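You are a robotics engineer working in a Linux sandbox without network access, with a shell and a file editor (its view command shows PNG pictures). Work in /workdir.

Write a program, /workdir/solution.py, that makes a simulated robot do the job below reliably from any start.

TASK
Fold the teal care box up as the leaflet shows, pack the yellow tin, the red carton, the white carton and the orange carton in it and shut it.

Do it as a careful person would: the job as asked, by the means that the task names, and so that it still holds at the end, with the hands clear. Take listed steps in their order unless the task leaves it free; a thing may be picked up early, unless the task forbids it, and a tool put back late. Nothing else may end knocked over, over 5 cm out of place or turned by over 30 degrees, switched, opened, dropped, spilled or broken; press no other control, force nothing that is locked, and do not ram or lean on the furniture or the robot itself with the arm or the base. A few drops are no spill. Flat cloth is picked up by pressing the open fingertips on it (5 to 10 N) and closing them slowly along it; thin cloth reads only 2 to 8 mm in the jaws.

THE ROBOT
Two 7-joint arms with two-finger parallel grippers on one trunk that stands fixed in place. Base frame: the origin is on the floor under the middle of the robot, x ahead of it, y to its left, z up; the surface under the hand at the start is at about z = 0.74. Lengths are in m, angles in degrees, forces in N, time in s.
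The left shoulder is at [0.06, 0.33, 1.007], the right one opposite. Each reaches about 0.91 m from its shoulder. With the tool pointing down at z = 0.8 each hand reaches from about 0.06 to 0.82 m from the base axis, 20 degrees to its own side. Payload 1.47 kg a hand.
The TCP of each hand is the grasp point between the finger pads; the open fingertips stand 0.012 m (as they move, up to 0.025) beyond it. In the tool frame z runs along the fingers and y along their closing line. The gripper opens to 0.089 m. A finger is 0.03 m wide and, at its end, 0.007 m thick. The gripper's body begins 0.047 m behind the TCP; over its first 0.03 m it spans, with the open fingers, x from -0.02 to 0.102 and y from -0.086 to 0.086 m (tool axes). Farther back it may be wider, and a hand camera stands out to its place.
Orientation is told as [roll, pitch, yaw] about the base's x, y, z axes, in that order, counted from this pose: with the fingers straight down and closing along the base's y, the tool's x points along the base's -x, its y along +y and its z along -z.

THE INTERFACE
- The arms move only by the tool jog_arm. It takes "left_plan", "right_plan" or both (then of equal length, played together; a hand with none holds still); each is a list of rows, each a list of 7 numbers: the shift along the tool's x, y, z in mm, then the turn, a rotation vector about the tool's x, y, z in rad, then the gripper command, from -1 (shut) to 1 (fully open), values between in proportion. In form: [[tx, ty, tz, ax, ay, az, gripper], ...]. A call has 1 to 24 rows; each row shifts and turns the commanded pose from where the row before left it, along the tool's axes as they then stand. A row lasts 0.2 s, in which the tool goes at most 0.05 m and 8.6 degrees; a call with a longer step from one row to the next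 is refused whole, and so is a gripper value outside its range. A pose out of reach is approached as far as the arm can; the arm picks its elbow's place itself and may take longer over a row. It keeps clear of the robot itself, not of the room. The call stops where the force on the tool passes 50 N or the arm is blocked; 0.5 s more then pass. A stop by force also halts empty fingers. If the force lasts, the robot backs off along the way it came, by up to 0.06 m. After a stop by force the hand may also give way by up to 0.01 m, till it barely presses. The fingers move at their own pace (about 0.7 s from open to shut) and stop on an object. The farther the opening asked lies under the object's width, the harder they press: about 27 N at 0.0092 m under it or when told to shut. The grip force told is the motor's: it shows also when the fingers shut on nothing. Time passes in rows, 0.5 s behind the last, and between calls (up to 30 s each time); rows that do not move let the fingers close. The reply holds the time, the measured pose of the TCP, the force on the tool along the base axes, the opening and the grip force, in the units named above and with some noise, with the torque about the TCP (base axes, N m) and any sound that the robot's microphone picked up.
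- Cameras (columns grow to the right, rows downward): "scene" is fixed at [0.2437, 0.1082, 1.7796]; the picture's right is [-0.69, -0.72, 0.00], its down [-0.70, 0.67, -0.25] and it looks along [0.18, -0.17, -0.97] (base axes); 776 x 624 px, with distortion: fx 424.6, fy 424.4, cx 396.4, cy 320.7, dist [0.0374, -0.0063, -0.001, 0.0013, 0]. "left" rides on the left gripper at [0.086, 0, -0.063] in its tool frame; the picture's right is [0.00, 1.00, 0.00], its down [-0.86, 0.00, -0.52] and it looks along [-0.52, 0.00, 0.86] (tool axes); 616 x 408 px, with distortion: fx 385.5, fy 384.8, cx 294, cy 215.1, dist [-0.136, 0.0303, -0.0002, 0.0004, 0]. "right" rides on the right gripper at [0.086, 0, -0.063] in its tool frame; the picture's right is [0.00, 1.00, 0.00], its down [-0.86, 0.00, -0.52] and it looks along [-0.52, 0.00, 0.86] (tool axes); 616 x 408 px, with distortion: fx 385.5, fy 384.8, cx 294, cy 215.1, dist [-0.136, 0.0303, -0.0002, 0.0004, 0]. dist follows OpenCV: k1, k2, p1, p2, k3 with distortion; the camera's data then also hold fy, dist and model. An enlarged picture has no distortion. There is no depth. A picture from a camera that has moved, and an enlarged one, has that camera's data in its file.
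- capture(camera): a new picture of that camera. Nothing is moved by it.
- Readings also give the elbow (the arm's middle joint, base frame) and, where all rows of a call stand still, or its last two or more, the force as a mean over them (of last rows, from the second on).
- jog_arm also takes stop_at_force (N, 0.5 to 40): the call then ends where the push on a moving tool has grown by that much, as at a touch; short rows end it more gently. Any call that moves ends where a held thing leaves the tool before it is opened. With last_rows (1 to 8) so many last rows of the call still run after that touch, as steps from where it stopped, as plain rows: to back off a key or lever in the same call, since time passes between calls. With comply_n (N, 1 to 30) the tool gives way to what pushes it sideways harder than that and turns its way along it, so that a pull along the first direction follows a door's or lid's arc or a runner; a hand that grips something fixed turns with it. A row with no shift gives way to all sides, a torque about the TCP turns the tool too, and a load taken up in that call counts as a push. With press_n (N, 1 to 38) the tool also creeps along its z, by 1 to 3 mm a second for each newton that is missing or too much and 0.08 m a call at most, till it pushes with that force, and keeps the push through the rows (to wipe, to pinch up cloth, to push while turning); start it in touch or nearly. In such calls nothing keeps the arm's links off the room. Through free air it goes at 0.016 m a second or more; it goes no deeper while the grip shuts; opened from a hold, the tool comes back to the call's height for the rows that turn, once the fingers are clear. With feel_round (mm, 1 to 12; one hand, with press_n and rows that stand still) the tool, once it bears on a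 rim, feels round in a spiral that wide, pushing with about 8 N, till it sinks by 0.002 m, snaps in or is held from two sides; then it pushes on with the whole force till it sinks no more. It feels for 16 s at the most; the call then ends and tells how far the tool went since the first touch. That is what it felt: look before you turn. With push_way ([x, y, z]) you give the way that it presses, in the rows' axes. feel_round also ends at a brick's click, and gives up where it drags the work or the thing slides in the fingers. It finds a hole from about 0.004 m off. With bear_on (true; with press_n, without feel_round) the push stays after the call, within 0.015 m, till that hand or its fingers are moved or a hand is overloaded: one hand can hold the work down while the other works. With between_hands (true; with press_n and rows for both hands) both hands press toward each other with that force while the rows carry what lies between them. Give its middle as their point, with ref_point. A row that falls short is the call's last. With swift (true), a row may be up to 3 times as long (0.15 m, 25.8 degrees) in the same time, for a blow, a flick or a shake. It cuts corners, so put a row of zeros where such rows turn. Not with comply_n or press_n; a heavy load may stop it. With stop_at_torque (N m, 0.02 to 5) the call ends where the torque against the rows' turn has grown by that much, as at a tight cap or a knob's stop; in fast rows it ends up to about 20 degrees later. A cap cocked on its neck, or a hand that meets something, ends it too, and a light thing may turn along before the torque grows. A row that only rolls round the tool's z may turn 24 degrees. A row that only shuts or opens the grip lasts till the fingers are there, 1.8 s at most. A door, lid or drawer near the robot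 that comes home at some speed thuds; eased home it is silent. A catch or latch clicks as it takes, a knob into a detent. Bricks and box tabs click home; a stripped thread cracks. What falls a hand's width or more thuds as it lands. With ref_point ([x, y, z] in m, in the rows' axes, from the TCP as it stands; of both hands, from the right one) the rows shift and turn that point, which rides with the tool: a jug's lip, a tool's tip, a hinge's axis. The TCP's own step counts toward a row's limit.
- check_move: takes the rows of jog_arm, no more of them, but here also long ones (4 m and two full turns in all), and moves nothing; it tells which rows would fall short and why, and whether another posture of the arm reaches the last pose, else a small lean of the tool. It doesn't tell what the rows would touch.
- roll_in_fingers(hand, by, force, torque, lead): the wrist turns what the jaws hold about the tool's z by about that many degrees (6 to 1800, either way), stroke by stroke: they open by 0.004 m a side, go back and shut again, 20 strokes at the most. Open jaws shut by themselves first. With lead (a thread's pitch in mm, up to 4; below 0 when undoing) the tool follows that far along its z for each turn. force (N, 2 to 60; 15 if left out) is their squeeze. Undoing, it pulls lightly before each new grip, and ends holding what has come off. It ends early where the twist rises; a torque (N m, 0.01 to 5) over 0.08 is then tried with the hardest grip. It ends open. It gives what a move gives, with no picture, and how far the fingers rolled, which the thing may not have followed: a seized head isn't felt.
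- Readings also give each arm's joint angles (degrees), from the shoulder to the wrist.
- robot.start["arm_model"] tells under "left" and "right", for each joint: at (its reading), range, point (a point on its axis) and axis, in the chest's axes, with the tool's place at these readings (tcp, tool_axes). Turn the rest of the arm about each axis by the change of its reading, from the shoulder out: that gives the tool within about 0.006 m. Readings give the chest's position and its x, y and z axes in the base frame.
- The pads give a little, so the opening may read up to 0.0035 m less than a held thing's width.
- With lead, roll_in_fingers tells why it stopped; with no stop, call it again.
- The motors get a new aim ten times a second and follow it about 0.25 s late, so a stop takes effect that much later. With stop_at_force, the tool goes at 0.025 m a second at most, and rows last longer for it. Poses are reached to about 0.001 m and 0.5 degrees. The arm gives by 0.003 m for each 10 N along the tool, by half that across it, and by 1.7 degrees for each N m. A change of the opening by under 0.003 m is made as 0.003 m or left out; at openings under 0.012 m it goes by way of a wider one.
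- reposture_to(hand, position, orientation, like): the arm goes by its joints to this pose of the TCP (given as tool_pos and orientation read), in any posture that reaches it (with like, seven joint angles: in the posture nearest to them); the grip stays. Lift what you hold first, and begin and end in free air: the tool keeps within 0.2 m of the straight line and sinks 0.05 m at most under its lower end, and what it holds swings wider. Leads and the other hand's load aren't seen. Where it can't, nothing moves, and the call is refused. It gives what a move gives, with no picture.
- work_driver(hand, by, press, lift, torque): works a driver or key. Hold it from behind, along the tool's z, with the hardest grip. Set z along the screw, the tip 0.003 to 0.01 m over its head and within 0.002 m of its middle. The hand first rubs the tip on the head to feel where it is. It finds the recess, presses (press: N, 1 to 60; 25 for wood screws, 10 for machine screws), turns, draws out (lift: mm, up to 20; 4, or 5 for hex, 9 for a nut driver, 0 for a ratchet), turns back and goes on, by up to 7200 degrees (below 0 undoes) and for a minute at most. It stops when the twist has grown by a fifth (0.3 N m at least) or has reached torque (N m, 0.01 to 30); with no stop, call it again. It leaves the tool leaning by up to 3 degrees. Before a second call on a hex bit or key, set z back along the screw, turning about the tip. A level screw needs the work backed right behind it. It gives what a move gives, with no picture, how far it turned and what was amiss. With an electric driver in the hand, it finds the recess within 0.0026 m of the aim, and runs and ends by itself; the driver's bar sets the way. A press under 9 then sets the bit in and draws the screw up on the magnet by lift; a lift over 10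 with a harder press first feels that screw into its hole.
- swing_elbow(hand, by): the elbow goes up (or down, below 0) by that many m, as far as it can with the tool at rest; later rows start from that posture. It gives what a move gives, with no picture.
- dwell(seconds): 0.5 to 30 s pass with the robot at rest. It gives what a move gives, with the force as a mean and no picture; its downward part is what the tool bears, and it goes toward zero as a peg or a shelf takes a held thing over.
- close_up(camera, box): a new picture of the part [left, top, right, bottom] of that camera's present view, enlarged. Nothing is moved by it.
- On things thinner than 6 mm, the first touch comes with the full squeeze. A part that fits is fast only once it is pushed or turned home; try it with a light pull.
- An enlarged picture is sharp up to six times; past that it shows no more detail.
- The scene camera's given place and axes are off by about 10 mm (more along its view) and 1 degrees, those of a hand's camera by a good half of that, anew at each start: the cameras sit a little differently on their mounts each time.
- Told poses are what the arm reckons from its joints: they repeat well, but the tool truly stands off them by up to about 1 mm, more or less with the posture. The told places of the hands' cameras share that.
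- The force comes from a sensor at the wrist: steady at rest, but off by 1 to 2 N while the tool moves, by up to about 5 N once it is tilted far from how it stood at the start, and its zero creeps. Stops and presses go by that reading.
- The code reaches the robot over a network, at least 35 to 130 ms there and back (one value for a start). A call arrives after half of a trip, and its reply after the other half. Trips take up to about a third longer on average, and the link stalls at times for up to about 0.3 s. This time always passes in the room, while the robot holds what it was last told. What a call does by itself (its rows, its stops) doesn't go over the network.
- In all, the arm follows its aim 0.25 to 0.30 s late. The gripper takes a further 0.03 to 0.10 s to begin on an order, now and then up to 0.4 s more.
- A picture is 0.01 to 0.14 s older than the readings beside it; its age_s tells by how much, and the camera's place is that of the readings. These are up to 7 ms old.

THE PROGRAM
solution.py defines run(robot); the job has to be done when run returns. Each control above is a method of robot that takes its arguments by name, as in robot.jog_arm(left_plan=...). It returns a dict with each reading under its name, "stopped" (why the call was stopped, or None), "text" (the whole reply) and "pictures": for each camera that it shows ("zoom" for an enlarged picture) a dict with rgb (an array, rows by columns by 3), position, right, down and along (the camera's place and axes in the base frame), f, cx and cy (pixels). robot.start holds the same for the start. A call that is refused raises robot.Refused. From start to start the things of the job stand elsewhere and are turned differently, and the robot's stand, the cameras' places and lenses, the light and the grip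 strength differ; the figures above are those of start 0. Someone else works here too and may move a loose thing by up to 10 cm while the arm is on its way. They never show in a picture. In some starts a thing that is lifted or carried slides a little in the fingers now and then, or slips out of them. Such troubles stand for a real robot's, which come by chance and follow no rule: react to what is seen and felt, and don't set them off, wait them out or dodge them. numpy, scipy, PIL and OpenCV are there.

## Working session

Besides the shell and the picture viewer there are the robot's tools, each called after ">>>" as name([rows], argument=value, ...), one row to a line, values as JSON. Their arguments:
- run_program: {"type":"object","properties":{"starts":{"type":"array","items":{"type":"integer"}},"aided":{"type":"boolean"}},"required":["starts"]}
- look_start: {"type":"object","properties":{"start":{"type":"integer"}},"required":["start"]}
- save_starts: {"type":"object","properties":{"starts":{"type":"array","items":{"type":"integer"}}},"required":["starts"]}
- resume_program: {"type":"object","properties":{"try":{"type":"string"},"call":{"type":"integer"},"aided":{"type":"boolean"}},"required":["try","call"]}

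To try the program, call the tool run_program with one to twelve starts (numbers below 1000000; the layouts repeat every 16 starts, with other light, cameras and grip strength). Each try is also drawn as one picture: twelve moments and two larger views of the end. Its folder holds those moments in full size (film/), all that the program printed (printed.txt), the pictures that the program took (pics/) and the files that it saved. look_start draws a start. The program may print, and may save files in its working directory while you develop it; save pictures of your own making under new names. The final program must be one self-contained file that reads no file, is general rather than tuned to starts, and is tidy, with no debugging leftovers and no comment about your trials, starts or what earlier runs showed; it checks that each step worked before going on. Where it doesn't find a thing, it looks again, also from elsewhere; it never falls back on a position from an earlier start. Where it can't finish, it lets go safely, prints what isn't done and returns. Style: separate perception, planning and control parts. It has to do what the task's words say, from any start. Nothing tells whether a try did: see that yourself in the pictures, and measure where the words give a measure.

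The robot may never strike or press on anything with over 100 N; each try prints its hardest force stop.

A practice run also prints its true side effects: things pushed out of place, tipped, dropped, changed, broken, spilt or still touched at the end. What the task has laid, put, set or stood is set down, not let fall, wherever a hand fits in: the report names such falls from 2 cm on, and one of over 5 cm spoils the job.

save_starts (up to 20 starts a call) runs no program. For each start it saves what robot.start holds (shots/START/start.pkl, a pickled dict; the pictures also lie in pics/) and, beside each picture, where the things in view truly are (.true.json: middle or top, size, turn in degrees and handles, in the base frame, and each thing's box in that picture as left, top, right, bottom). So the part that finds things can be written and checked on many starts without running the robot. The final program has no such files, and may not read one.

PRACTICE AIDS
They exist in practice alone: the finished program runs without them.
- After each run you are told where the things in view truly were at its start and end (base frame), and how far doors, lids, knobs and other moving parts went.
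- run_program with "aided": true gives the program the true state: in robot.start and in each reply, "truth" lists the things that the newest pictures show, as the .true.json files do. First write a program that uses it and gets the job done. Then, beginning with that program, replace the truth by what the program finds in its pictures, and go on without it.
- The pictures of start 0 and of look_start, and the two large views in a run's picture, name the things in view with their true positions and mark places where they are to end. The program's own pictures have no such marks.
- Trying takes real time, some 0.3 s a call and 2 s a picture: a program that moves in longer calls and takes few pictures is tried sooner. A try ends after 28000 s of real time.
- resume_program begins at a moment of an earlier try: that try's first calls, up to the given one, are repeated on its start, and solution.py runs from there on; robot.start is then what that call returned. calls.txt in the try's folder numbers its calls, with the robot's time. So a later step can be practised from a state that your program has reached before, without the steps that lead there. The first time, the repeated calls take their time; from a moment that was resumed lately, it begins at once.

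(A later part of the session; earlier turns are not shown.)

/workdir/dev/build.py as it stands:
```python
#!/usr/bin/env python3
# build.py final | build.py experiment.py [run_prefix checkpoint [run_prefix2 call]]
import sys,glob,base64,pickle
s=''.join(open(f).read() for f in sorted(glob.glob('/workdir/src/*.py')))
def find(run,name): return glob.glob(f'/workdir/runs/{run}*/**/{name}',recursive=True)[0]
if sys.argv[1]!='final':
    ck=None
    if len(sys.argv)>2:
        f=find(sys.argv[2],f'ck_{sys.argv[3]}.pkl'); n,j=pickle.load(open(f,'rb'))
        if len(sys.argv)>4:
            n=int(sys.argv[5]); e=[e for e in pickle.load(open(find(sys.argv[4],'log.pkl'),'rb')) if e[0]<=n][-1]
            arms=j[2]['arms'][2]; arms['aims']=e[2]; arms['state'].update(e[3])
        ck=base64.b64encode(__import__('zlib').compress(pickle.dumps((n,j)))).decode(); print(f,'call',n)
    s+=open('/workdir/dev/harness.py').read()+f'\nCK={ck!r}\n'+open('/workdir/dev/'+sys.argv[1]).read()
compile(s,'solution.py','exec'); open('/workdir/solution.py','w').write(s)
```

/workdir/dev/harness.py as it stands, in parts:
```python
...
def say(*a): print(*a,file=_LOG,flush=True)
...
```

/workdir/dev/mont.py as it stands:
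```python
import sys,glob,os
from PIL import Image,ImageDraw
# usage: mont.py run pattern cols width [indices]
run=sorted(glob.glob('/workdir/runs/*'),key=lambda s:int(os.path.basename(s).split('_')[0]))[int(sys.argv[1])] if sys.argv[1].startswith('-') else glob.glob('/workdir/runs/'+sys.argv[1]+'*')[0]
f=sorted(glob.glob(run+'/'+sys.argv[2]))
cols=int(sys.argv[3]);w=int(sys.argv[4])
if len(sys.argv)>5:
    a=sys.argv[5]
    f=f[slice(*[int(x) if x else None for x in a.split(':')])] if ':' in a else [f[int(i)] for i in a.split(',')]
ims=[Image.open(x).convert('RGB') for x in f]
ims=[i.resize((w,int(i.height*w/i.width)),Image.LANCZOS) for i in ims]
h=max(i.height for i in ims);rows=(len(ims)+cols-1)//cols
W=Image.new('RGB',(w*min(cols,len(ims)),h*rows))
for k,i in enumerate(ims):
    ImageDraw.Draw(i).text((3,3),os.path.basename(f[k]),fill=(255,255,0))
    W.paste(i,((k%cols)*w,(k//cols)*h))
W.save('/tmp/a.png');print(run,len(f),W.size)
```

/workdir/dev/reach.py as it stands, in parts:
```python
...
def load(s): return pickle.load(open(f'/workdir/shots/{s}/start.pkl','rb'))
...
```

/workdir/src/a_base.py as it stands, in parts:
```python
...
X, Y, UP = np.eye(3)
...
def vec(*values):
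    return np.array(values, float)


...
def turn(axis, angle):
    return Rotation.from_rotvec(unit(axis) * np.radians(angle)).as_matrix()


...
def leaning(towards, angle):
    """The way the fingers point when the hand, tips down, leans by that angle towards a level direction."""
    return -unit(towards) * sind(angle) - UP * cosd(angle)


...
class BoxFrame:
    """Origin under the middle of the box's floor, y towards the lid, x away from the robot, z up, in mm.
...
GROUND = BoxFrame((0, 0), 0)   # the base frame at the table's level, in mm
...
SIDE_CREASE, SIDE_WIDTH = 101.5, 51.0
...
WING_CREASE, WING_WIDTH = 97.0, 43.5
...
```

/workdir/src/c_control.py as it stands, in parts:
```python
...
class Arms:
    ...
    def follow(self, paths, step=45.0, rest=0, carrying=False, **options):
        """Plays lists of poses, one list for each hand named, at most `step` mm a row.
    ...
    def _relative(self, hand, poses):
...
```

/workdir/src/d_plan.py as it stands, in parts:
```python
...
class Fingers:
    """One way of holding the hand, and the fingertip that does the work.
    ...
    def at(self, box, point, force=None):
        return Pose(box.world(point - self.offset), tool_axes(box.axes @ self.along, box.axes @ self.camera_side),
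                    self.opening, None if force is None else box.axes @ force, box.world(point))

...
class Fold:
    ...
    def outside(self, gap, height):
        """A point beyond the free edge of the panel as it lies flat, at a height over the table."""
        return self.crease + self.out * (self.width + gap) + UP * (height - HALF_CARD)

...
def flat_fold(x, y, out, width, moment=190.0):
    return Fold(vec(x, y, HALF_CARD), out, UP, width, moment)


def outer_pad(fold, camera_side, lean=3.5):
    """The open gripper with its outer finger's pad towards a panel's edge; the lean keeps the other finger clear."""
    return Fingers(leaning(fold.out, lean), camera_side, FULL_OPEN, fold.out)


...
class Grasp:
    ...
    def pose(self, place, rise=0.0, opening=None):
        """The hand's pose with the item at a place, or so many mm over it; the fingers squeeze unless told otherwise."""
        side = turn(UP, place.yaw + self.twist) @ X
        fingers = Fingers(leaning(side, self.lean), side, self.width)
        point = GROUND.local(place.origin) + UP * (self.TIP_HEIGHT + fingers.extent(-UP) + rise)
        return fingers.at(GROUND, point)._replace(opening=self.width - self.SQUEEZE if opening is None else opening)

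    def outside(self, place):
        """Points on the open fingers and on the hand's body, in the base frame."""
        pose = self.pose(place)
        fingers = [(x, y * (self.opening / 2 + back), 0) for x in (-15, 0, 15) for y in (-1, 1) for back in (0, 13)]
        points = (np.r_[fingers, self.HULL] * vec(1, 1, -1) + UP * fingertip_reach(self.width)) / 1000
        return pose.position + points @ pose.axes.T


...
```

```bash
cd /workdir/runs; c(){ cut -c1-200; }; echo 19; grep -n 'drag' 060_start19/log.txt | c; tail -32 060_start19/log.txt | c | grep -v '^  File\|^    \^\|~~'; echo 16; tail -16 060_start16/log.txt | c | grep -v '^  File\|^    \^\|~~'; echo 25; tail -22 060_start25/log.txt | c| grep -v '^  File\|^    \^\|~~'; echo 24; grep 'drag\|look<find' 060_start24/log.txt | c | head -16; tail -2 060_start24/log.txt
```

```text
19
37:52 72s drag<straighten |L [-29.4 200.3 6.9] F[-0.1 0.1 0.0] w0 |F [-30.7 -30.1 7.5] F[-0.1 0.1 0.2] w0 |
38:53 73s drag<straighten |L [-29.1 200.4 2.8] F[1.0 -0.5 13.5] w0 |F [-30.7 -30.3 3.4] F[1.0 -1.2 12.4] w0 |
39:54 78s drag<straighten |L [-63.9 302.1 3.0] F[0.6 -3.7 14.4] w0 |F [-77.6 71.2 3.5] F[0.7 -4.9 12.7] w0 | d[-27 80] -1
40:55 80s drag<straighten |L [-63.1 303.1 59.7] F[-0.1 0.0 0.0] w0 |F [-78.5 71.1 60.8] F[-0.1 0.0 0.2] w0 | d[-26 81] -2
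42:59 85s drag<straighten |L [-29.5 201.0 6.9] F[-0.1 0.5 0.0] w0 |F [-31.1 -30.2 8.2] F[-0.1 0.0 0.1] w0 | d[0 0] -1
43:60 86s drag<straighten |L [-29.1 200.6 2.7] F[0.5 -0.6 14.1] w0 |F [-31.4 -29.9 3.3] F[-0.0 -0.9 13.2] w0 |
44:61 88s drag<straighten |L [-41.9 218.0 3.0] F[3.1 -4.4 14.0] w0 |F [-50.5 -12.5 3.4] F[3.6 -4.2 13.5] w0 | d[-12 15] -1
45:62 90s drag<straighten |L [-41.3 218.5 60.0] F[-0.1 0.1 0.0] w0 |F [-51.2 -12.8 61.0] F[-0.2 -0.1 0.2] w0 | d[-13 15] -1
47:66 94s drag<straighten |L [-29.3 200.4 7.5] F[0.1 -0.3 0.1] w0 |F [-31.0 -29.2 9.0] F[-0.2 0.3 0.6] w0 | d[-1 0] 0
48:67 95s drag<straighten |L [-29.0 200.9 3.1] F[1.5 0.5 13.3] w0 |F [-32.3 -29.7 3.6] F[-1.5 -0.8 12.8] w0 |
49:68 97s drag<straighten |L [-30.2 201.8 2.8] F[3.2 -3.4 13.4] w0 |F [-38.9 -28.2 3.4] F[5.0 -1.6 12.5] w0 | d[-3 1] 0
50:69 99s drag<straighten |L [-29.6 201.9 59.6] F[0.1 -0.0 0.0] w0 |F [-40.3 -28.4 61.6] F[-0.1 0.0 0.1] w0 | d[-3 1] -1
150 267s raise_back |F [0.0 -83.8 40.5] F[-0.0 -5.5 1.9] w0 |
151 270s raise_back |F [-1.2 111.3 170.9] F[0.3 -0.5 6.2] w0 | bw=88 d[0 79] 0 tilt88
152 275s raise_back |F [-1.4 144.9 62.3] F[-0.2 -0.2 0.5] w0 | bw=28 lbe=88 rbe=90 d[0 10] 0 tilt28
153 276s hold<raise_back |F [-0.9 157.9 11.4] F[-0.1 0.1 0.8] w0 |
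154 278s hold<raise_back |F [-1.7 157.7 3.7] F[-0.3 -0.6 27.4] w0 |
== ck s6 call 154 t 277.6
155 283s look<find_box |L [-35.2 290.5 211.6] F[-0.2 -0.1 0.3] w89 |
157 287s meet_edge<prise |L [102.6 213.0 7.6] F[-0.3 -0.3 -0.2] w89 |
158 288s meet_edge<prise |L [103.0 213.7 2.5] F[-0.4 0.4 2.9] w89 |
159 289s meet_edge<prise |L [95.2 211.8 2.8] F[7.5 0.9 5.0] w89 |
160 291s prise<stand_up |L [81.8 212.8 32.0] F[11.9 -0.0 5.2] w89 | rw=43 d[0 11] 0 tilt28
161 294s stand_up<fold_lid_edges |L [48.7 212.6 37.6] F[3.5 0.4 2.0] w89 | rw=96
162 296s stand_up<fold_lid_edges |L [91.8 213.0 56.6] F[-0.1 -0.2 0.2] w89 | rw=46
163 299s press_over<fold_lid_edges |L [63.6 213.0 9.4] F[2.0 -0.5 2.6] w0 | rw=170
164 300s press_over<fold_lid_edges |L [62.8 213.2 7.4] F[1.0 -0.0 10.7] w0 | rw=172
165 302s press_over<fold_lid_edges |L [128.4 213.4 53.3] F[-0.1 0.1 0.3] w0 | rw=92
166 304s stand_up<fold_lid_edges |L [-104.9 212.3 1.2] F[-0.2 -0.3 0.5] w89 | d[0 10] 0 tilt28
167 307s stand_up<fold_lid_edges |L [-49.1 213.7 41.6] F[-4.5 0.7 0.0] w89 | lw=99
168 308s stand_up<fold_lid_edges |L [-91.4 213.0 54.9] F[-0.0 -0.2 0.0] w89 | lw=48
169 310s press_over<fold_lid_edges! |L [-139.1 213.1 23.5] F[-0.3 0.1 0.2] w0 | lw=40 d[1 9] 0 tilt28
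   ! ['stopped in row 7 (left hand): the force on the tool passed its limit at 50 N (the readings are from after the stop); the commanded pose is now the measured one']
le, [130, 152], [fold.moment / radius, press * 0.7]))
                           ^^^^^^^^^^^^^^^^^^^^^^^^^^^^^^^^^^^^^^^^^^^^^^^^^^^^^^^^^^^^^^^^^^^^^^^^^^^^^^^^^^^^^^^^
                for angle in arc(90, 164, 12)])
                ^^^^^^^^^^^^^^^^^^^^^^^^^^^^^^^
    return self.follow({hand: poses}, **options)
    raise Trouble("the arm met something: " + why)
<run_path>.Trouble: the arm met something: stopped in row 7 (left hand): the force on the tool passed its limit at 50 N (the readings are from after the stop); the commanded pose is now the measured o

16
    def experiment(job): steps(job)
    step(); checkpoint(job,f's{i+1}')
    self.drag(target)
    arms.follow(paths, step=8)
    raise Trouble("the arm met something: " + why)
<run_path>.Trouble: the arm met something: stopped in row 1 (right hand): the force on the tool passed its limit at 50 N (the readings are from after the stop); the commanded pose is now the measured 

25
75 122s look<find_box |F [-11.3 -109.3 211.2] F[-0.4 -0.1 0.0] w89 | d[-1 -2] 0
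== ck s3 call 76 t 122.0
77 126s fold_ear<fold_ears |F [-160.6 -82.0 43.1] F[-0.3 -0.1 -0.3] w0 |
   ! ["right hand out of reach, approached as far as the arm can: row 14 (row 14: the arm would meet the robot's body; short by 0.029 m and 0.0 degrees)"]
b)
    step(); checkpoint(job,f's{i+1}')
    self.fold_ear(front, x, -1)
    arms.move(hand, *self.route(hand, path[0], 80), *path[1:])
    return self.follow({hand: poses}, **options)
    raise Trouble("a pose was out of the arm's reach")
<run_path>.Trouble: a pose was out of the arm's reach

24
27 41s look<find_box |L [66.6 218.8 261.1] F[-0.1 1.3 0.1] w89 |F [-123.3 -37.6 260.4] F[-0.1 0.1 -0.1] w89 |
30 43s drag<straighten |L [28.6 200.1 7.3] F[-0.4 0.8 -0.4] w0 |F [-30.2 -29.8 7.0] F[0.3 -0.2 -0.5] w0 |
31 45s drag<straighten |L [29.1 200.0 3.4] F[0.5 1.0 12.9] w0 |F [-30.3 -29.8 2.5] F[1.6 -1.1 13.0] w0 |
32 49s drag<straighten |L [47.6 157.6 3.1] F[0.7 6.2 12.8] w0 |F [-139.2 10.8 2.6] F[5.5 -3.5 14.1] w0 | d[-54 -11] -22
33 51s drag<straighten |L [46.2 157.7 60.3] F[-0.0 0.3 -0.6] w0 |F [-139.7 11.3 59.7] F[0.2 -0.3 -0.3] w0 | d[-55 -11] -22
34 54s look<find_box |L [-35.5 229.8 260.8] F[-0.6 1.2 -0.4] w89 |F [-35.0 -90.1 260.3] F[-0.2 0.4 -0.1] w89 | d[49 1] 15
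37 56s drag<straighten |L [-0.9 199.6 6.9] F[-0.1 0.3 -0.2] w0 |F [-30.7 -30.0 6.5] F[0.3 -0.2 -0.3] w0 | d[0 0] 0
38 57s drag<straighten |L [-0.7 199.6 3.1] F[-0.4 0.6 13.5] w0 |F [-30.2 -30.4 2.4] F[1.9 -0.6 12.1] w0 | d[1 0] 0
39 60s drag<straighten |L [8.9 206.0 3.2] F[-4.3 3.3 13.6] w0 |F [-85.1 -9.2 2.6] F[7.0 -3.6 12.5] w0 | d[-16 7] -7
40 62s drag<straighten |L [8.1 205.5 59.6] F[-0.4 0.1 -0.3] w0 |F [-85.5 -9.4 59.9] F[0.4 -0.1 -0.3] w0 |
41 65s look<find_box |L [-35.6 229.3 260.9] F[-0.7 1.2 0.2] w89 |F [-35.1 -89.9 261.1] F[0.1 0.2 -0.1] w89 | d[31 3] 8
44 67s drag<straighten |L [-0.7 200.2 6.5] F[-0.3 0.1 0.1] w0 |F [-30.1 -30.4 6.2] F[0.6 0.0 -0.2] w0 | d[1 1] 0
45 68s drag<straighten |L [-1.2 199.0 3.1] F[0.6 0.3 12.9] w0 |F [-30.3 -30.3 2.5] F[-0.3 -0.1 13.9] w0 |
46 70s drag<straighten |L [-6.1 199.6 3.0] F[0.6 5.0 15.1] w0 |F [-65.7 -24.5 2.6] F[7.1 -3.0 12.6] w0 | d[-12 1] -3
47 72s drag<straighten |L [-7.0 198.8 59.7] F[-0.2 0.2 -0.4] w0 |F [-65.6 -25.1 60.0] F[0.2 0.2 -0.3] w0 | d[-13 1] -3
48 74s look<find_box |L [-35.1 229.8 259.9] F[-0.9 1.4 -0.2] w89 |F [-34.6 -90.5 260.2] F[0.1 0.1 -0.1] w89 | d[17 1] 5
<run_path>.Trouble: could not slide the blank to the table's edge
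```

```bash
cd /workdir/runs; grep '^5[0-5] \|^4[6-9] ' 060_start16/log.txt | cut -c1-180; python3 - <<'E'
import pickle,numpy as np
np.set_printoptions(precision=3,suppress=True,linewidth=170)
for r in('16','24','25'):
    n,j=pickle.load(open(f'/workdir/runs/060_start{r}/ck_s1.pkl','rb')); print(r,j[2]['table'][2]['edge'])
L=pickle.load(open('/workdir/runs/060_start16/log.pkl','rb'))
for e in L[-3:]: print(e[0],{k:v for k,v in e[3].items() if 'joint' in k or 'tool_pos' in k or 'elbow' in k})
E
sed -n '/^7[0-9] /,/^15[0-4] /p' 060_start19/log.txt | cut -c1-150 | grep -v 'look<\|hold<' | sed 's/<[a-z_]*//'
```

```text
46 66s release<set_aside |L [164.5 432.4 59.5] F[0.1 0.1 -0.1] w62 |
47 69s look<seek |L [132.5 443.8 290.5] F[0.1 -0.6 -0.2] w89 |
49 71s look<find_box |F [-85.9 -68.7 260.5] F[0.0 0.3 0.2] w89 |L [19.5 232.5 261.2] F[0.1 -0.3 0.2] w89 |
52 73s drag<straighten |F [-29.8 -29.3 7.1] F[0.2 -0.2 -0.5] w0 |L [-30.9 200.8 6.9] F[0.1 0.1 -0.3] w0 |
53 74s drag<straighten |F [-29.9 -29.3 2.2] F[0.1 -1.2 12.2] w0 |L [-30.6 200.6 2.9] F[0.5 0.3 12.7] w0 |
54 80s drag<straighten |F [-166.9 54.5 2.5] F[3.8 -2.9 12.6] w0 |L [-92.9 271.4 2.7] F[3.9 -2.5 16.6] w0 | d[-81 51] 8
55 80s drag<straighten! |F [-168.2 54.3 3.4] F[-1.1 -1.4 2.4] w0 |L [-94.1 272.6 3.5] F[-0.3 0.5 3.7] w0 | d[-82 52] 9
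16 0.2991062834370973
24 0.4979608129274335
25 0.2520184946397255
53 {'left_tool_pos': [0.5504, 0.1655, 0.7659], 'left_joint angles': [12.8, 27.9, 1.3, 115.7, 22.7, 40.0, -23.4], 'left_elbow': [0.2389, 0.2878, 1.2409], 'right_tool_pos': [0.4692, -0.0631, 0.7666], 'right_joint angles': [3.4, 21.6, 26.6, 134.6, 2.4, 15.1, 44.7], 'right_elbow': [0.2099, -0.2969, 1.2621], "left joints allow a turn about the tool's z of": [200.0, -220.0], "right joints allow a turn about the tool's z of": [170.0, -270.0]}
54 {'left_tool_pos': [0.3915, 0.1323, 0.7662], 'left_joint angles': [20.7, 7.1, 8.3, 149.7, 37.7, 20.2, -7.4], 'left_elbow': [0.139, 0.292, 1.2909], 'right_tool_pos': [0.3889, -0.1096, 0.7664], 'right_joint angles': [-23.0, 12.7, 51.8, 150.6, 13.7, 14.7, 15.1], 'right_elbow': [0.1649, -0.3299, 1.286], "left joints allow a turn about the tool's z of": [240.0, -190.0], "right joints allow a turn about the tool's z of": [180.0, -250.0]}
55 {'left_tool_pos': [0.3903, 0.1329, 0.7671], 'left_joint angles': [20.7, 6.8, 8.3, 150.0, 37.4, 20.3, -7.1], 'left_elbow': [0.1379, 0.2919, 1.292], 'right_tool_pos': [0.3875, -0.1103, 0.7672], 'right_joint angles': [-23.4, 12.3, 52.2, 150.7, 14.1, 15.2, 14.7], 'right_elbow': [0.163, -0.3292, 1.2859], "left joints allow a turn about the tool's z of": [170.0, -180.0], "right joints allow a turn about the tool's z of": [170.0, -250.0]}
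== ck s2 call 72 t 101.3
75 112s meet_edge |F [113.4 -9.5 6.5] F[-0.0 -0.1 0.0] w89 |
76 113s meet_edge |F [113.9 -10.6 3.1] F[0.6 -0.2 4.1] w89 |
77 114s meet_edge |F [107.7 -9.8 3.3] F[12.1 -0.6 3.1] w89 |
78 116s prise |F [91.7 -10.8 36.9] F[11.9 -1.2 5.4] w89 | rs=41 d[-3 0] 0
79 119s stand_up |F [51.5 -9.1 45.0] F[3.7 0.1 2.4] w89 | rs=95
80 121s stand_up |F [101.9 -10.0 63.4] F[0.2 0.1 -0.1] w89 | rs=46
81 124s press_over |F [69.4 -8.8 24.7] F[11.5 0.6 21.5] w0 | rbe=-26 rfe=-26 rs=147 d[0 -1] 0
82 126s press_over |F [65.0 -8.9 15.5] F[7.1 -0.4 26.2] w0 | rbe=-79 rfe=-79 rs=162
83 128s press_over |F [133.8 -9.2 60.5] F[0.1 0.1 0.0] w0 | rbe=-38 rfe=-38 rs=84
84 131s stand_up |F [-118.6 -9.0 2.3] F[0.3 -0.0 0.3] w89 |
85 134s stand_up |F [-53.1 -10.5 51.3] F[-3.6 -1.0 2.5] w89 | ls=97
86 135s stand_up |F [-103.1 -9.9 64.2] F[0.1 -0.2 -0.2] w89 | ls=47
87 138s press_over |F [-67.0 -9.8 22.5] F[-17.8 -4.8 29.0] w0 | lbe=-38 lfe=-38 ls=151 d[1 0] 0
88 139s press_over |F [-63.4 -9.7 15.0] F[-15.4 -3.0 33.3] w0 | lbe=-79 lfe=-79 ls=162
89 141s press_over |F [-134.7 -10.2 60.8] F[0.1 -0.0 0.0] w0 | lbe=-38 lfe=-38 ls=85
== ck s3 call 91 t 145.1
92 151s fold_ear |F [-89.4 -101.8 19.2] F[-0.1 -0.3 0.4] w61 | lfe=81 ls=84
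93 152s fold_ear |F [-95.4 -51.7 20.9] F[0.5 -0.7 0.4] w34 | lfe=148 ls=80
94 154s fold_ear |F [-100.2 -112.0 16.5] F[-0.1 -0.0 0.3] w40 | lfe=75
95 159s fold_ear |F [89.6 -67.8 20.3] F[0.2 -0.7 0.2] w58 | rfe=120 rs=82
96 160s fold_ear |F [94.1 -51.1 20.7] F[-0.4 -0.6 0.1] w33 | rfe=148
97 162s fold_ear |F [99.1 -111.4 16.0] F[0.0 -0.1 0.2] w41 | rfe=74
102 176s fold_ear |L [-88.7 98.7 18.5] F[-0.3 0.7 0.1] w62 | lbe=86 ls=81 d[0 1] 0
103 178s fold_ear |L [-96.2 49.6 19.7] F[-0.3 -0.1 -0.3] w24 | lbe=158 ls=83
104 179s fold_ear |L [-98.7 47.8 20.6] F[1.2 2.6 0.2] w9 | lbe=172 ls=89
105 182s fold_ear |L [-99.6 105.5 17.3] F[0.0 0.0 0.1] w41 | lbe=90 ls=80
106 188s fold_ear |L [92.4 64.2 20.0] F[-0.3 0.6 -0.1] w54 | rbe=126 rs=80
107 189s fold_ear |L [96.8 50.8 20.4] F[-0.5 -0.2 0.1] w24 | rbe=156 rs=83
108 191s fold_ear |L [99.3 49.1 21.1] F[-3.6 3.3 1.7] w9 | rbe=172 rs=89
109 195s fold_ear |L [99.6 104.5 17.0] F[-0.1 0.1 0.3] w42 | rbe=92 rs=80
== ck s4 call 115 t 208.8
116 211s meet_edge |F [-0.1 -150.1 8.8] F[0.0 -0.1 0.3] w89 | d[0 0] 0
117 212s meet_edge |F [-1.2 -149.9 3.5] F[-1.2 -0.2 4.0] w89 |
118 214s meet_edge |F [-1.4 -142.9 3.5] F[-0.4 -10.0 1.5] w89 |
119 216s prise |F [-1.6 -117.7 49.5] F[1.6 -8.7 7.2] w89 | iw=21 wt=38
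120 218s crease_roll |F [0.0 -151.2 13.9] F[-0.1 -0.0 0.6] w89 | iw=4 wt=13
121 221s crease_roll |F [-0.2 -84.2 28.7] F[0.4 -3.2 2.0] w51 | fw=3 iw=17 lfe=76 rfe=76 wt=113 d[0 1] 0
122 223s crease_roll |F [0.5 -140.3 59.5] F[-0.3 -0.2 0.4] w89 | fw=1 iw=7 lfe=75 rfe=74 wt=55
123 225s raise_front |F [-0.7 -121.6 26.5] F[-0.3 -0.0 0.6] w89 | d[-1 0] 0
124 227s raise_front |F [-1.0 -96.3 25.1] F[-0.7 -3.8 3.4] w89 | wt=57 d[-1 -1] 0
125 229s raise_front |F [-0.4 -51.9 68.8] F[-1.3 -4.3 5.3] w89 | fw=83 lfe=93 ls=77 rfe=94 rs=76 wt=55 d[0 0] 0
126 230s steer |F [-0.7 -62.1 75.8] F[-1.2 -3.6 2.2] w86 | fw=87 lfe=96 rfe=96 wt=50
127 232s steer |F [0.0 -73.5 61.4] F[-0.8 -3.4 2.7] w49 | fw=85 lfe=91 ls=78 rfe=91 rs=78 wt=47
128 233s steer |F [0.1 -67.8 55.9] F[0.0 -2.0 1.4] w48 | lfe=95 ls=80 rfe=95 rs=80 wt=59
129 234s steer |F [0.3 -65.7 50.6] F[-0.5 -1.3 2.8] w52 | iw=11 ls=83 rs=83 wt=70
130 234s steer |F [-0.1 -65.6 43.8] F[0.3 -1.4 2.9] w52 | fw=84 iw=14 lfe=93 ls=87 rfe=93 rs=87 wt=80
131 235s steer |F [-0.6 -62.2 34.5] F[-0.6 -0.5 2.0] w52 | fw=87 lfe=89 ls=89 rfe=89 rs=89 wt=93
132 236s steer |F [0.6 -62.7 26.3] F[-0.8 -0.2 4.6] w47 | fw=88 iw=24 wt=97
133 238s steer |F [0.4 -63.4 14.2] F[2.0 2.8 2.5] w40 | iw=42
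134 239s steer |F [0.2 -69.8 8.6] F[-0.4 -1.4 5.2] w32 | iw=58
135 240s roll_inner |F [-0.8 -68.4 7.3] F[0.4 -3.9 0.2] w37 | fw=89 iw=54
136 241s roll_inner |F [-0.3 -73.6 9.5] F[-3.7 -8.7 4.9] w21 | fw=91 iw=95 lfe=92 rfe=92 wt=74 d[0 0] 0 tilt1
137 242s roll_inner |F [-0.2 -77.4 9.4] F[0.6 -7.8 0.1] w10 | iw=110 lfe=90 rfe=90 wt=70 d[0 1] 0
138 244s seat_tabs |F [-0.1 -77.3 7.9] F[1.1 0.1 14.8] w9 | wt=72
139 246s seat_tabs |F [-0.4 -77.4 10.0] F[-0.1 -0.1 0.3] w36 | iw=100 wt=80
140 247s seat_tabs |F [-0.5 -76.8 70.1] F[-0.3 -0.1 0.2] w0 |
141 250s seat_tabs |F [-0.6 -76.8 54.2] F[-0.7 0.1 19.1] w0 | iw=93 wt=86
   ! ['heard: click, click']
142 250s seat_tabs |F [0.1 -77.2 77.0] F[0.2 0.1 0.8] w0 |
== ck s5 call 142 t 250.5
149 265s raise_back |F [-0.3 -96.2 38.2] F[-0.5 -0.4 0.8] w0 |
150 267s raise_back |F [0.0 -83.8 40.5] F[-0.0 -5.5 1.9] w0 |
```

```bash
cd /workdir; ls runs/060_start16/film; python3 dev/mont.py 060_start16 'film/*' 2 700 -2:
```

```text
00_0s.png
01_6s.png
02_12s.png
03_27s.png
04_35s.png
05_41s.png
06_47s.png
07_52s.png
08_58s.png
09_71s.png
10_80s.png
11_80s.png
/workdir/runs/060_start16 2 (1400, 437)
```

View /tmp/a.png

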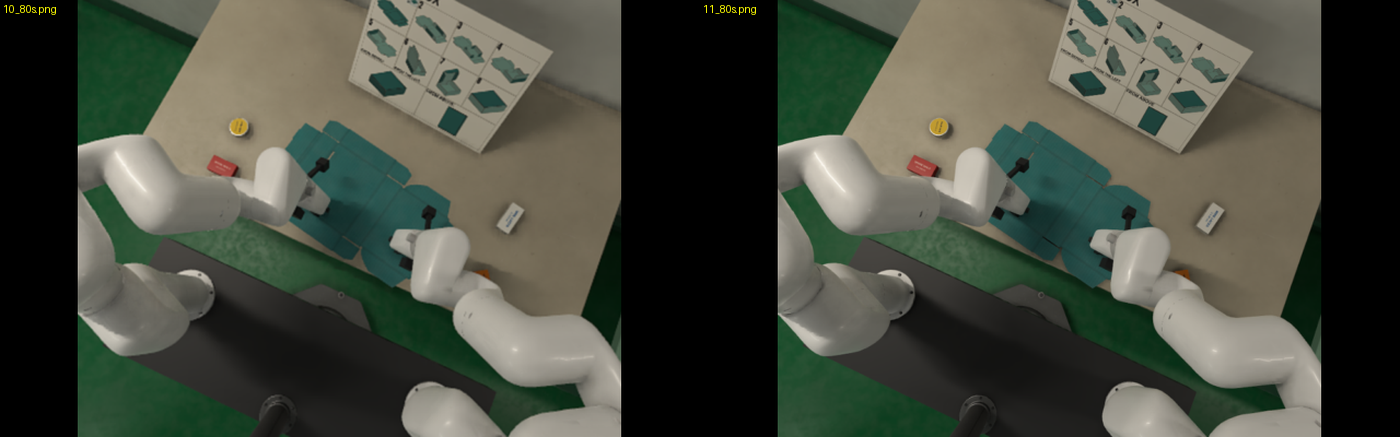

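```bash
cd /workdir/runs; tail -3 060_start16/calls.txt | cut -c1-400; python3 - <<'E'
import pickle,numpy as np
np.set_printoptions(precision=4,suppress=True,linewidth=170)
L=pickle.load(open('/workdir/runs/060_start16/log.pkl','rb'))
for e in L[-3:]:
    print(e[0],[ (h,p[2][0]) for h,p in e[2].items()],e[3]['time'],e[3]['right_ft_force'],e[3]['right_ft_torque'],e[3]['stopped'])
print(L[-1][3].keys())
E
cat 060_start16/printed.txt | head
```

```text
53 74.1 s jog_arm
54 79.5 s jog_arm
55 80.4 s jog_arm
53 [('left', array([0.5461, 0.1669, 0.7576])), ('right', array([ 0.4659, -0.0643,  0.7583]))] 74.1 [0.4, -0.5, 12.7] [0.04, -0.06, 0.02] None
54 [('left', array([0.3843, 0.1328, 0.758 ])), ('right', array([ 0.3817, -0.1124,  0.7591]))] 79.5 [4.5, 1.1, 16.6] [0.08, -0.13, -0.01] None
55 [('left', array([0.3776, 0.1314, 0.7581])), ('right', array([ 0.3784, -0.114 ,  0.7592]))] 80.4 [-0.5, -0.4, 3.7] [0.1, 0.05, -0.02] stopped in row 1 (right hand): the force on the tool passed its limit at 50 N (the readings are from after the stop); the commanded pose is now the measured one
dict_keys(['stopped', 'time', 'left_tool_pos', 'left_orientation', 'left_ft_force', 'left_ft_torque', 'left_gripper_width', 'left_grip_force', 'left_joint angles', 'left_elbow', 'right_tool_pos', 'right_orientation', 'right_ft_force', 'right_ft_torque', 'right_gripper_width', 'right_grip_force', 'right_joint angles', 'right_elbow', "left joints allow a turn about the tool's z of", "right joints allow a turn about the tool's z of", 'chest position', 'chest axes', 'stops so far', 'stopped in row 1 (right hand)', 'truth'])
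```

```bash
cd /workdir; cat > dev/x16.py <<'E'
def experiment(job):
    a=job.arms
    def show(r): say(r['time'],r['right_joint angles'],r['right_tool_pos'],r['right_ft_force'],r['stopped'])
    z=[0,0,0,0,0,0,-1]
    show(a.robot.jog_arm(right_plan=[z],left_plan=[z]))
    for k in range(3):
        ax=a.aims['right'].axes; d=(ax.T@vec(-3.3,-1.6,0)).tolist()
        r=a.robot.check_move(right_plan=[d+z[3:]]); say(r['text'][:300])
        show(a.robot.jog_arm(right_plan=[d+z[3:]],left_plan=[z]))
    # where is the body in the way
    a.follow({h:[Fingers(-UP,X).at(GROUND,vec(450,s*300,200))] for h,s in(('left',1),('right',-1))})
    def probe(hand,pose):
        here=a.aims[hand]; up=pose._replace(position=pose.position+UP*.07); rows=a._relative(hand,[up,pose]); a.aims[hand]=here
        t=a.robot.check_move(**{hand+'_plan':rows})['text']; m=re.findall(r'short by ([0-9.]+)',t)
        return m[-1] if m else ('ok' if 'short' not in t else t[:80])
    for bx in(.35,.37,.39):
      for by in(-.095,-.06,-.03):
        B=BoxFrame((bx,by),0); o=f'{bx} {by}'
        for lean in (-3,10):
          o+=f' | lean{lean}'
          for hand,y in(('right',-1),('left',1)):
            o+=' ear '+probe(hand,Fingers(turn(Y,lean)@leaning(y*Y,12),y*Y).at(B,vec(-160,y*100,13)))
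        for hand,f,cs in(('right',flat_fold(-SIDE_CREASE,-10,-X,SIDE_WIDTH),-Y),('left',flat_fold(-WING_CREASE,212,-X,WING_WIDTH),Y)):
            o+=' | scoop '+probe(hand,outer_pad(f,cs,12).at(B,f.outside(8,-8)))+' down '+probe(hand,Fingers(-UP,cs).at(B,f.outside(9,12)))
        say(o)
E
python3 dev/build.py x16.py 060_start16 s1 060_start16 54
```

```text
/workdir/runs/060_start16/ck_s1.pkl call 54
```

>>> resume_program(try="060_start16", call=54)

```text
start 16: the program ran to its end; ended at 84 s after 8 calls; force stops 1, the hardest at 50 N; side effects: care box is still touched; care box lid is still touched; care box right side is still touched; picture: runs/061_start16/film.png
truly, at the start (base frame, m): teal care box middle [0.568, 0.122, 0.741], turned 160.0 degrees; yellow tin middle [0.351, 0.174, 0.75], turned -166.0 degrees; teal care box inside top [0.567, 0.12, 0.743], turned 160.0 degrees; red carton middle [0.415, 0.313, 0.75], turned -92.0 degrees; white carton middle [0.584, -0.296, 0.749], turned 168.0 degrees; orange carton middle [0.397, -0.336, 0.75], turned -147.0 degrees; teal care box right side middle [0.448, 0.164, 0.741], turned to 0.0 degrees (shut 90.0, open 0.0); teal care box right front ear middle [0.484, 0.265, 0.741], turned to -0.0 degrees (shut 90.0, open 0.0); teal care box lid flap middle [0.466, -0.168, 0.741], turned to 0.0 degrees (shut 90.0, open 0.0); teal care box right back ear middle [0.413, 0.063, 0.741], turned to 0.0 degrees (shut 90.0, open 0.0); teal care box lid middle [0.498, -0.076, 0.741], turned to 0.0 degrees (shut 90.0, open 0.0); teal care box right lid wing middle [0.387, -0.04, 0.741], turned to 0.0 degrees (shut 90.0, open 0.0); teal care box front wall middle [0.604, 0.223, 0.741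], turned to -0.0 degrees (shut 90.0, open 0.0); teal care box back wall middle [0.532, 0.02, 0.741], turned to -0.0 degrees (shut 90.0, open 0.0); teal care box wall top middle [0.613, 0.25, 0.741], turned to -0.0 degrees (shut 90.0, open 0.0); teal care box left lid wing middle [0.607, -0.118, 0.741], turned to 0.0 degrees (shut 90.0, open 0.0)
truly, at the end (base frame, m): teal care box middle [0.472, 0.099, 0.741], turned 169.0 degrees; yellow tin middle [0.511, 0.421, 0.75], turned -166.0 degrees; teal care box inside top [0.472, 0.097, 0.743], turned 169.0 degrees; red carton middle [0.391, 0.41, 0.75], turned -91.0 degrees; white carton middle [0.582, -0.34, 0.749], turned 168.0 degrees; orange carton middle [0.397, -0.336, 0.75], turned -147.0 degrees; teal care box right side middle [0.347, 0.123, 0.742], turned to 0.2 degrees (shut 90.0, open 0.0); teal care box lid middle [0.432, -0.107, 0.741], turned to -0.0 degrees (shut 90.0, open 0.0); teal care box right lid wing middle [0.317, -0.087, 0.742], turned to 0.4 degrees (shut 90.0, open 0.0); teal care box lid flap middle [0.413, -0.202, 0.742], turned to 0.2 degrees (shut 90.0, open 0.0); teal care box right front ear middle [0.368, 0.229, 0.742], turned to 0.0 degrees (shut 90.0, open 0.0); teal care box front wall middle [0.493, 0.204, 0.742], turned to 0.4 degrees (shut 90.0, open 0.0); teal care box back wall middle [0.451, -0.006, 0.741], turned to 0.0 degrees (shut 90.0, open 0.0); teal care box right back ear middle [0.327, 0.019, 0.742], turned to 0.1 degrees (shut 90.0, open 0.0); teal care box wall top middle [0.498, 0.232, 0.742], turned to -0.0 degrees (shut 90.0, open 0.0); teal care box left lid wing middle [0.546, -0.132, 0.742], turned to 0.2 degrees (shut 90.0, open 0.0)
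truly, parts that move: teal care box right side turns from 90 (shut) to 0 (open) degrees: 0 at the start, 0 to 0.2 on the way, 0.2 at the end; teal care box right front ear turns from 90 (shut) to 0 (open) degrees: -0 at the start, -0 to -0 on the way, 0 at the end; teal care box lid flap turns from 90 (shut) to 0 (open) degrees: 0 at the start, 0 to 0.2 on the way, 0.2 at the end; teal care box right back ear turns from 90 (shut) to 0 (open) degrees: 0 at the start, 0 to 0.1 on the way, 0.1 at the end; teal care box lid turns from 90 (shut) to 0 (open) degrees: 0 at the start, 0 to 0 on the way, -0 at the end; teal care box right lid wing turns from 90 (shut) to 0 (open) degrees: 0 at the start, 0 to 0.4 on the way, 0.4 at the end; teal care box front wall turns from 90 (shut) to 0 (open) degrees: -0 at the start, -0 to 0.4 on the way, 0.4 at the end; teal care box back wall turns from 90 (shut) to 0 (open) degrees: -0 at the start, -0 to -0 on the way, 0 at the end
```

```bash
cd /workdir; dev/l | grep -v '^[0-9]* [0-9]*s \|^   !' | cut -c1-220
```

```text
/workdir/runs/061_start16
80.3 [-23.0, 12.7, 51.8, 150.7, 13.7, 14.7, 15.1] [0.3888, -0.1097, 0.7665] [5.0, 1.3, 15.9] None
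every row is in reach
81.2 [-24.0, 12.4, 52.9, 151.3, 14.7, 14.2, 14.2] [0.3864, -0.1104, 0.7664] [5.8, 4.7, 15.0] None
every row is in reach
82.0 [-24.9, 11.9, 54.0, 151.9, 15.7, 14.0, 13.4] [0.3835, -0.1118, 0.7666] [6.6, 4.8, 14.7] None
every row is in reach
82.9 [-25.9, 11.4, 55.2, 152.5, 16.9, 13.9, 12.6] [0.3804, -0.1137, 0.7667] [7.3, 3.3, 14.5] None
Traceback (most recent call last):
  File "solution.py", line 1520, in run
    try: experiment(job)
         ~~~~~~~~~~^^^^^
  File "solution.py", line 1539, in experiment
    a.follow({h:[Fingers(-UP,X).at(GROUND,vec(450,s*300,200))] for h,s in(('left',1),('right',-1))})
    ~~~~~~~~^^^^^^^^^^^^^^^^^^^^^^^^^^^^^^^^^^^^^^^^^^^^^^^^^^^^^^^^^^^^^^^^^^^^^^^^^^^^^^^^^^^^^^^^
  File "solution.py", line 578, in follow
    raise Trouble("the arm met something: " + why)
<run_path>.Trouble: the arm met something: stopped in row 2 (right hand): the force on the tool passed its limit at 50 N (the readings are from after the stop); the commanded pose is now the measured one
```

```bash
cd /workdir; ls; wc -l src/*.py; cat src/a_base.py
```

```text
bak
dev
pics
runs
shots
solution.py
src
start0
  106 src/a_base.py
  339 src/b_perception.py
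  192 src/c_control.py
  222 src/d_plan.py
  100 src/e_moves.py
  287 src/f_fold.py
  130 src/g_pack.py
   66 src/h_job.py
 1442 total
"""Fold the care box, pack it and shut it.

Parts: geometry and the box's measures, perception (Eyes), control (Arms), planning (paths in the box's frame)
and the job itself (Job). World lengths are in m; lengths in the box's frame are in mm.
"""
import re
from collections import namedtuple

import cv2
import numpy as np
from scipy.optimize import least_squares
from scipy.spatial.transform import Rotation

HANDS = ("left", "right")
X, Y, UP = np.eye(3)
TOOL_DOWN = np.diag([-1.0, 1.0, -1.0])
FULL_OPEN = 88.7
TABLE_LEVEL = 0.74
OUTWARDS = {"left": Y, "right": -Y}


class Trouble(Exception):
    """A step that could not be done."""


def vec(*values):
    return np.array(values, float)


def unit(v):
    v = np.asarray(v, float)
    return v / np.linalg.norm(v)


def sind(angle):
    return np.sin(np.radians(angle))


def cosd(angle):
    return np.cos(np.radians(angle))


def wrap(angle, period=360.0):
    return (angle + period / 2) % period - period / 2


def turn(axis, angle):
    return Rotation.from_rotvec(unit(axis) * np.radians(angle)).as_matrix()


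def rotvec(matrix):
    return Rotation.from_matrix(matrix).as_rotvec()


def tool_axes(along, camera_side):
    """The tool's axes, from the way the fingers point and the side that the hand camera is on."""
    z = unit(along)
    x = unit(camera_side - z * (z @ camera_side))
    return np.column_stack([x, np.cross(z, x), z])


def leaning(towards, angle):
    """The way the fingers point when the hand, tips down, leans by that angle towards a level direction."""
    return -unit(towards) * sind(angle) - UP * cosd(angle)


def fingertip_reach(opening):
    """How far the fingertips stand beyond the TCP at an opening (mm): the fingers swing on links."""
    return np.sqrt(55.0 ** 2 - (opening / 2 - 9.0) ** 2) - 29.7


# A pose of a hand: TCP (m), tool axes, opening (mm), and the force (N) that it is to exert at a point (m).
Pose = namedtuple("Pose", "position axes opening force point", defaults=(None, None))


class BoxFrame:
    """Origin under the middle of the box's floor, y towards the lid, x away from the robot, z up, in mm.

    The box and the robot are both symmetric, so the frame is simply mirrored when the lid lies to the right.
    """

    def __init__(self, centre, yaw):
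        self.origin = vec(centre[0], centre[1], TABLE_LEVEL)
        self.yaw = wrap(yaw)
        self.side = 1.0 if abs(self.yaw) < 90 else -1.0
        self.axes = turn(UP, yaw) @ np.diag([self.side, 1.0, 1.0])

    def world(self, point):
        return self.origin + np.asarray(point, float) @ self.axes.T / 1000

    def local(self, point):
        return (np.asarray(point, float) - self.origin) @ self.axes * 1000


GROUND = BoxFrame((0, 0), 0)   # the base frame at the table's level, in mm

# The blank's measures (mm): creases, free edges and the card's half thickness.
HALF_CARD = 1.5
SIDE_CREASE, SIDE_WIDTH = 101.5, 51.0
EAR_CREASE = 78.2
END_CREASE, WALL_HEIGHT = 81.6, 51.0
INNER_CREASE, INNER_HEIGHT = 139.4, 49.3
LID_CREASE, LID_LENGTH = 132.6, 153.0
WING_CREASE, WING_WIDTH = 97.0, 43.5
FLAP_CREASE, FLAP_WIDTH = 285.6, 43.5
```

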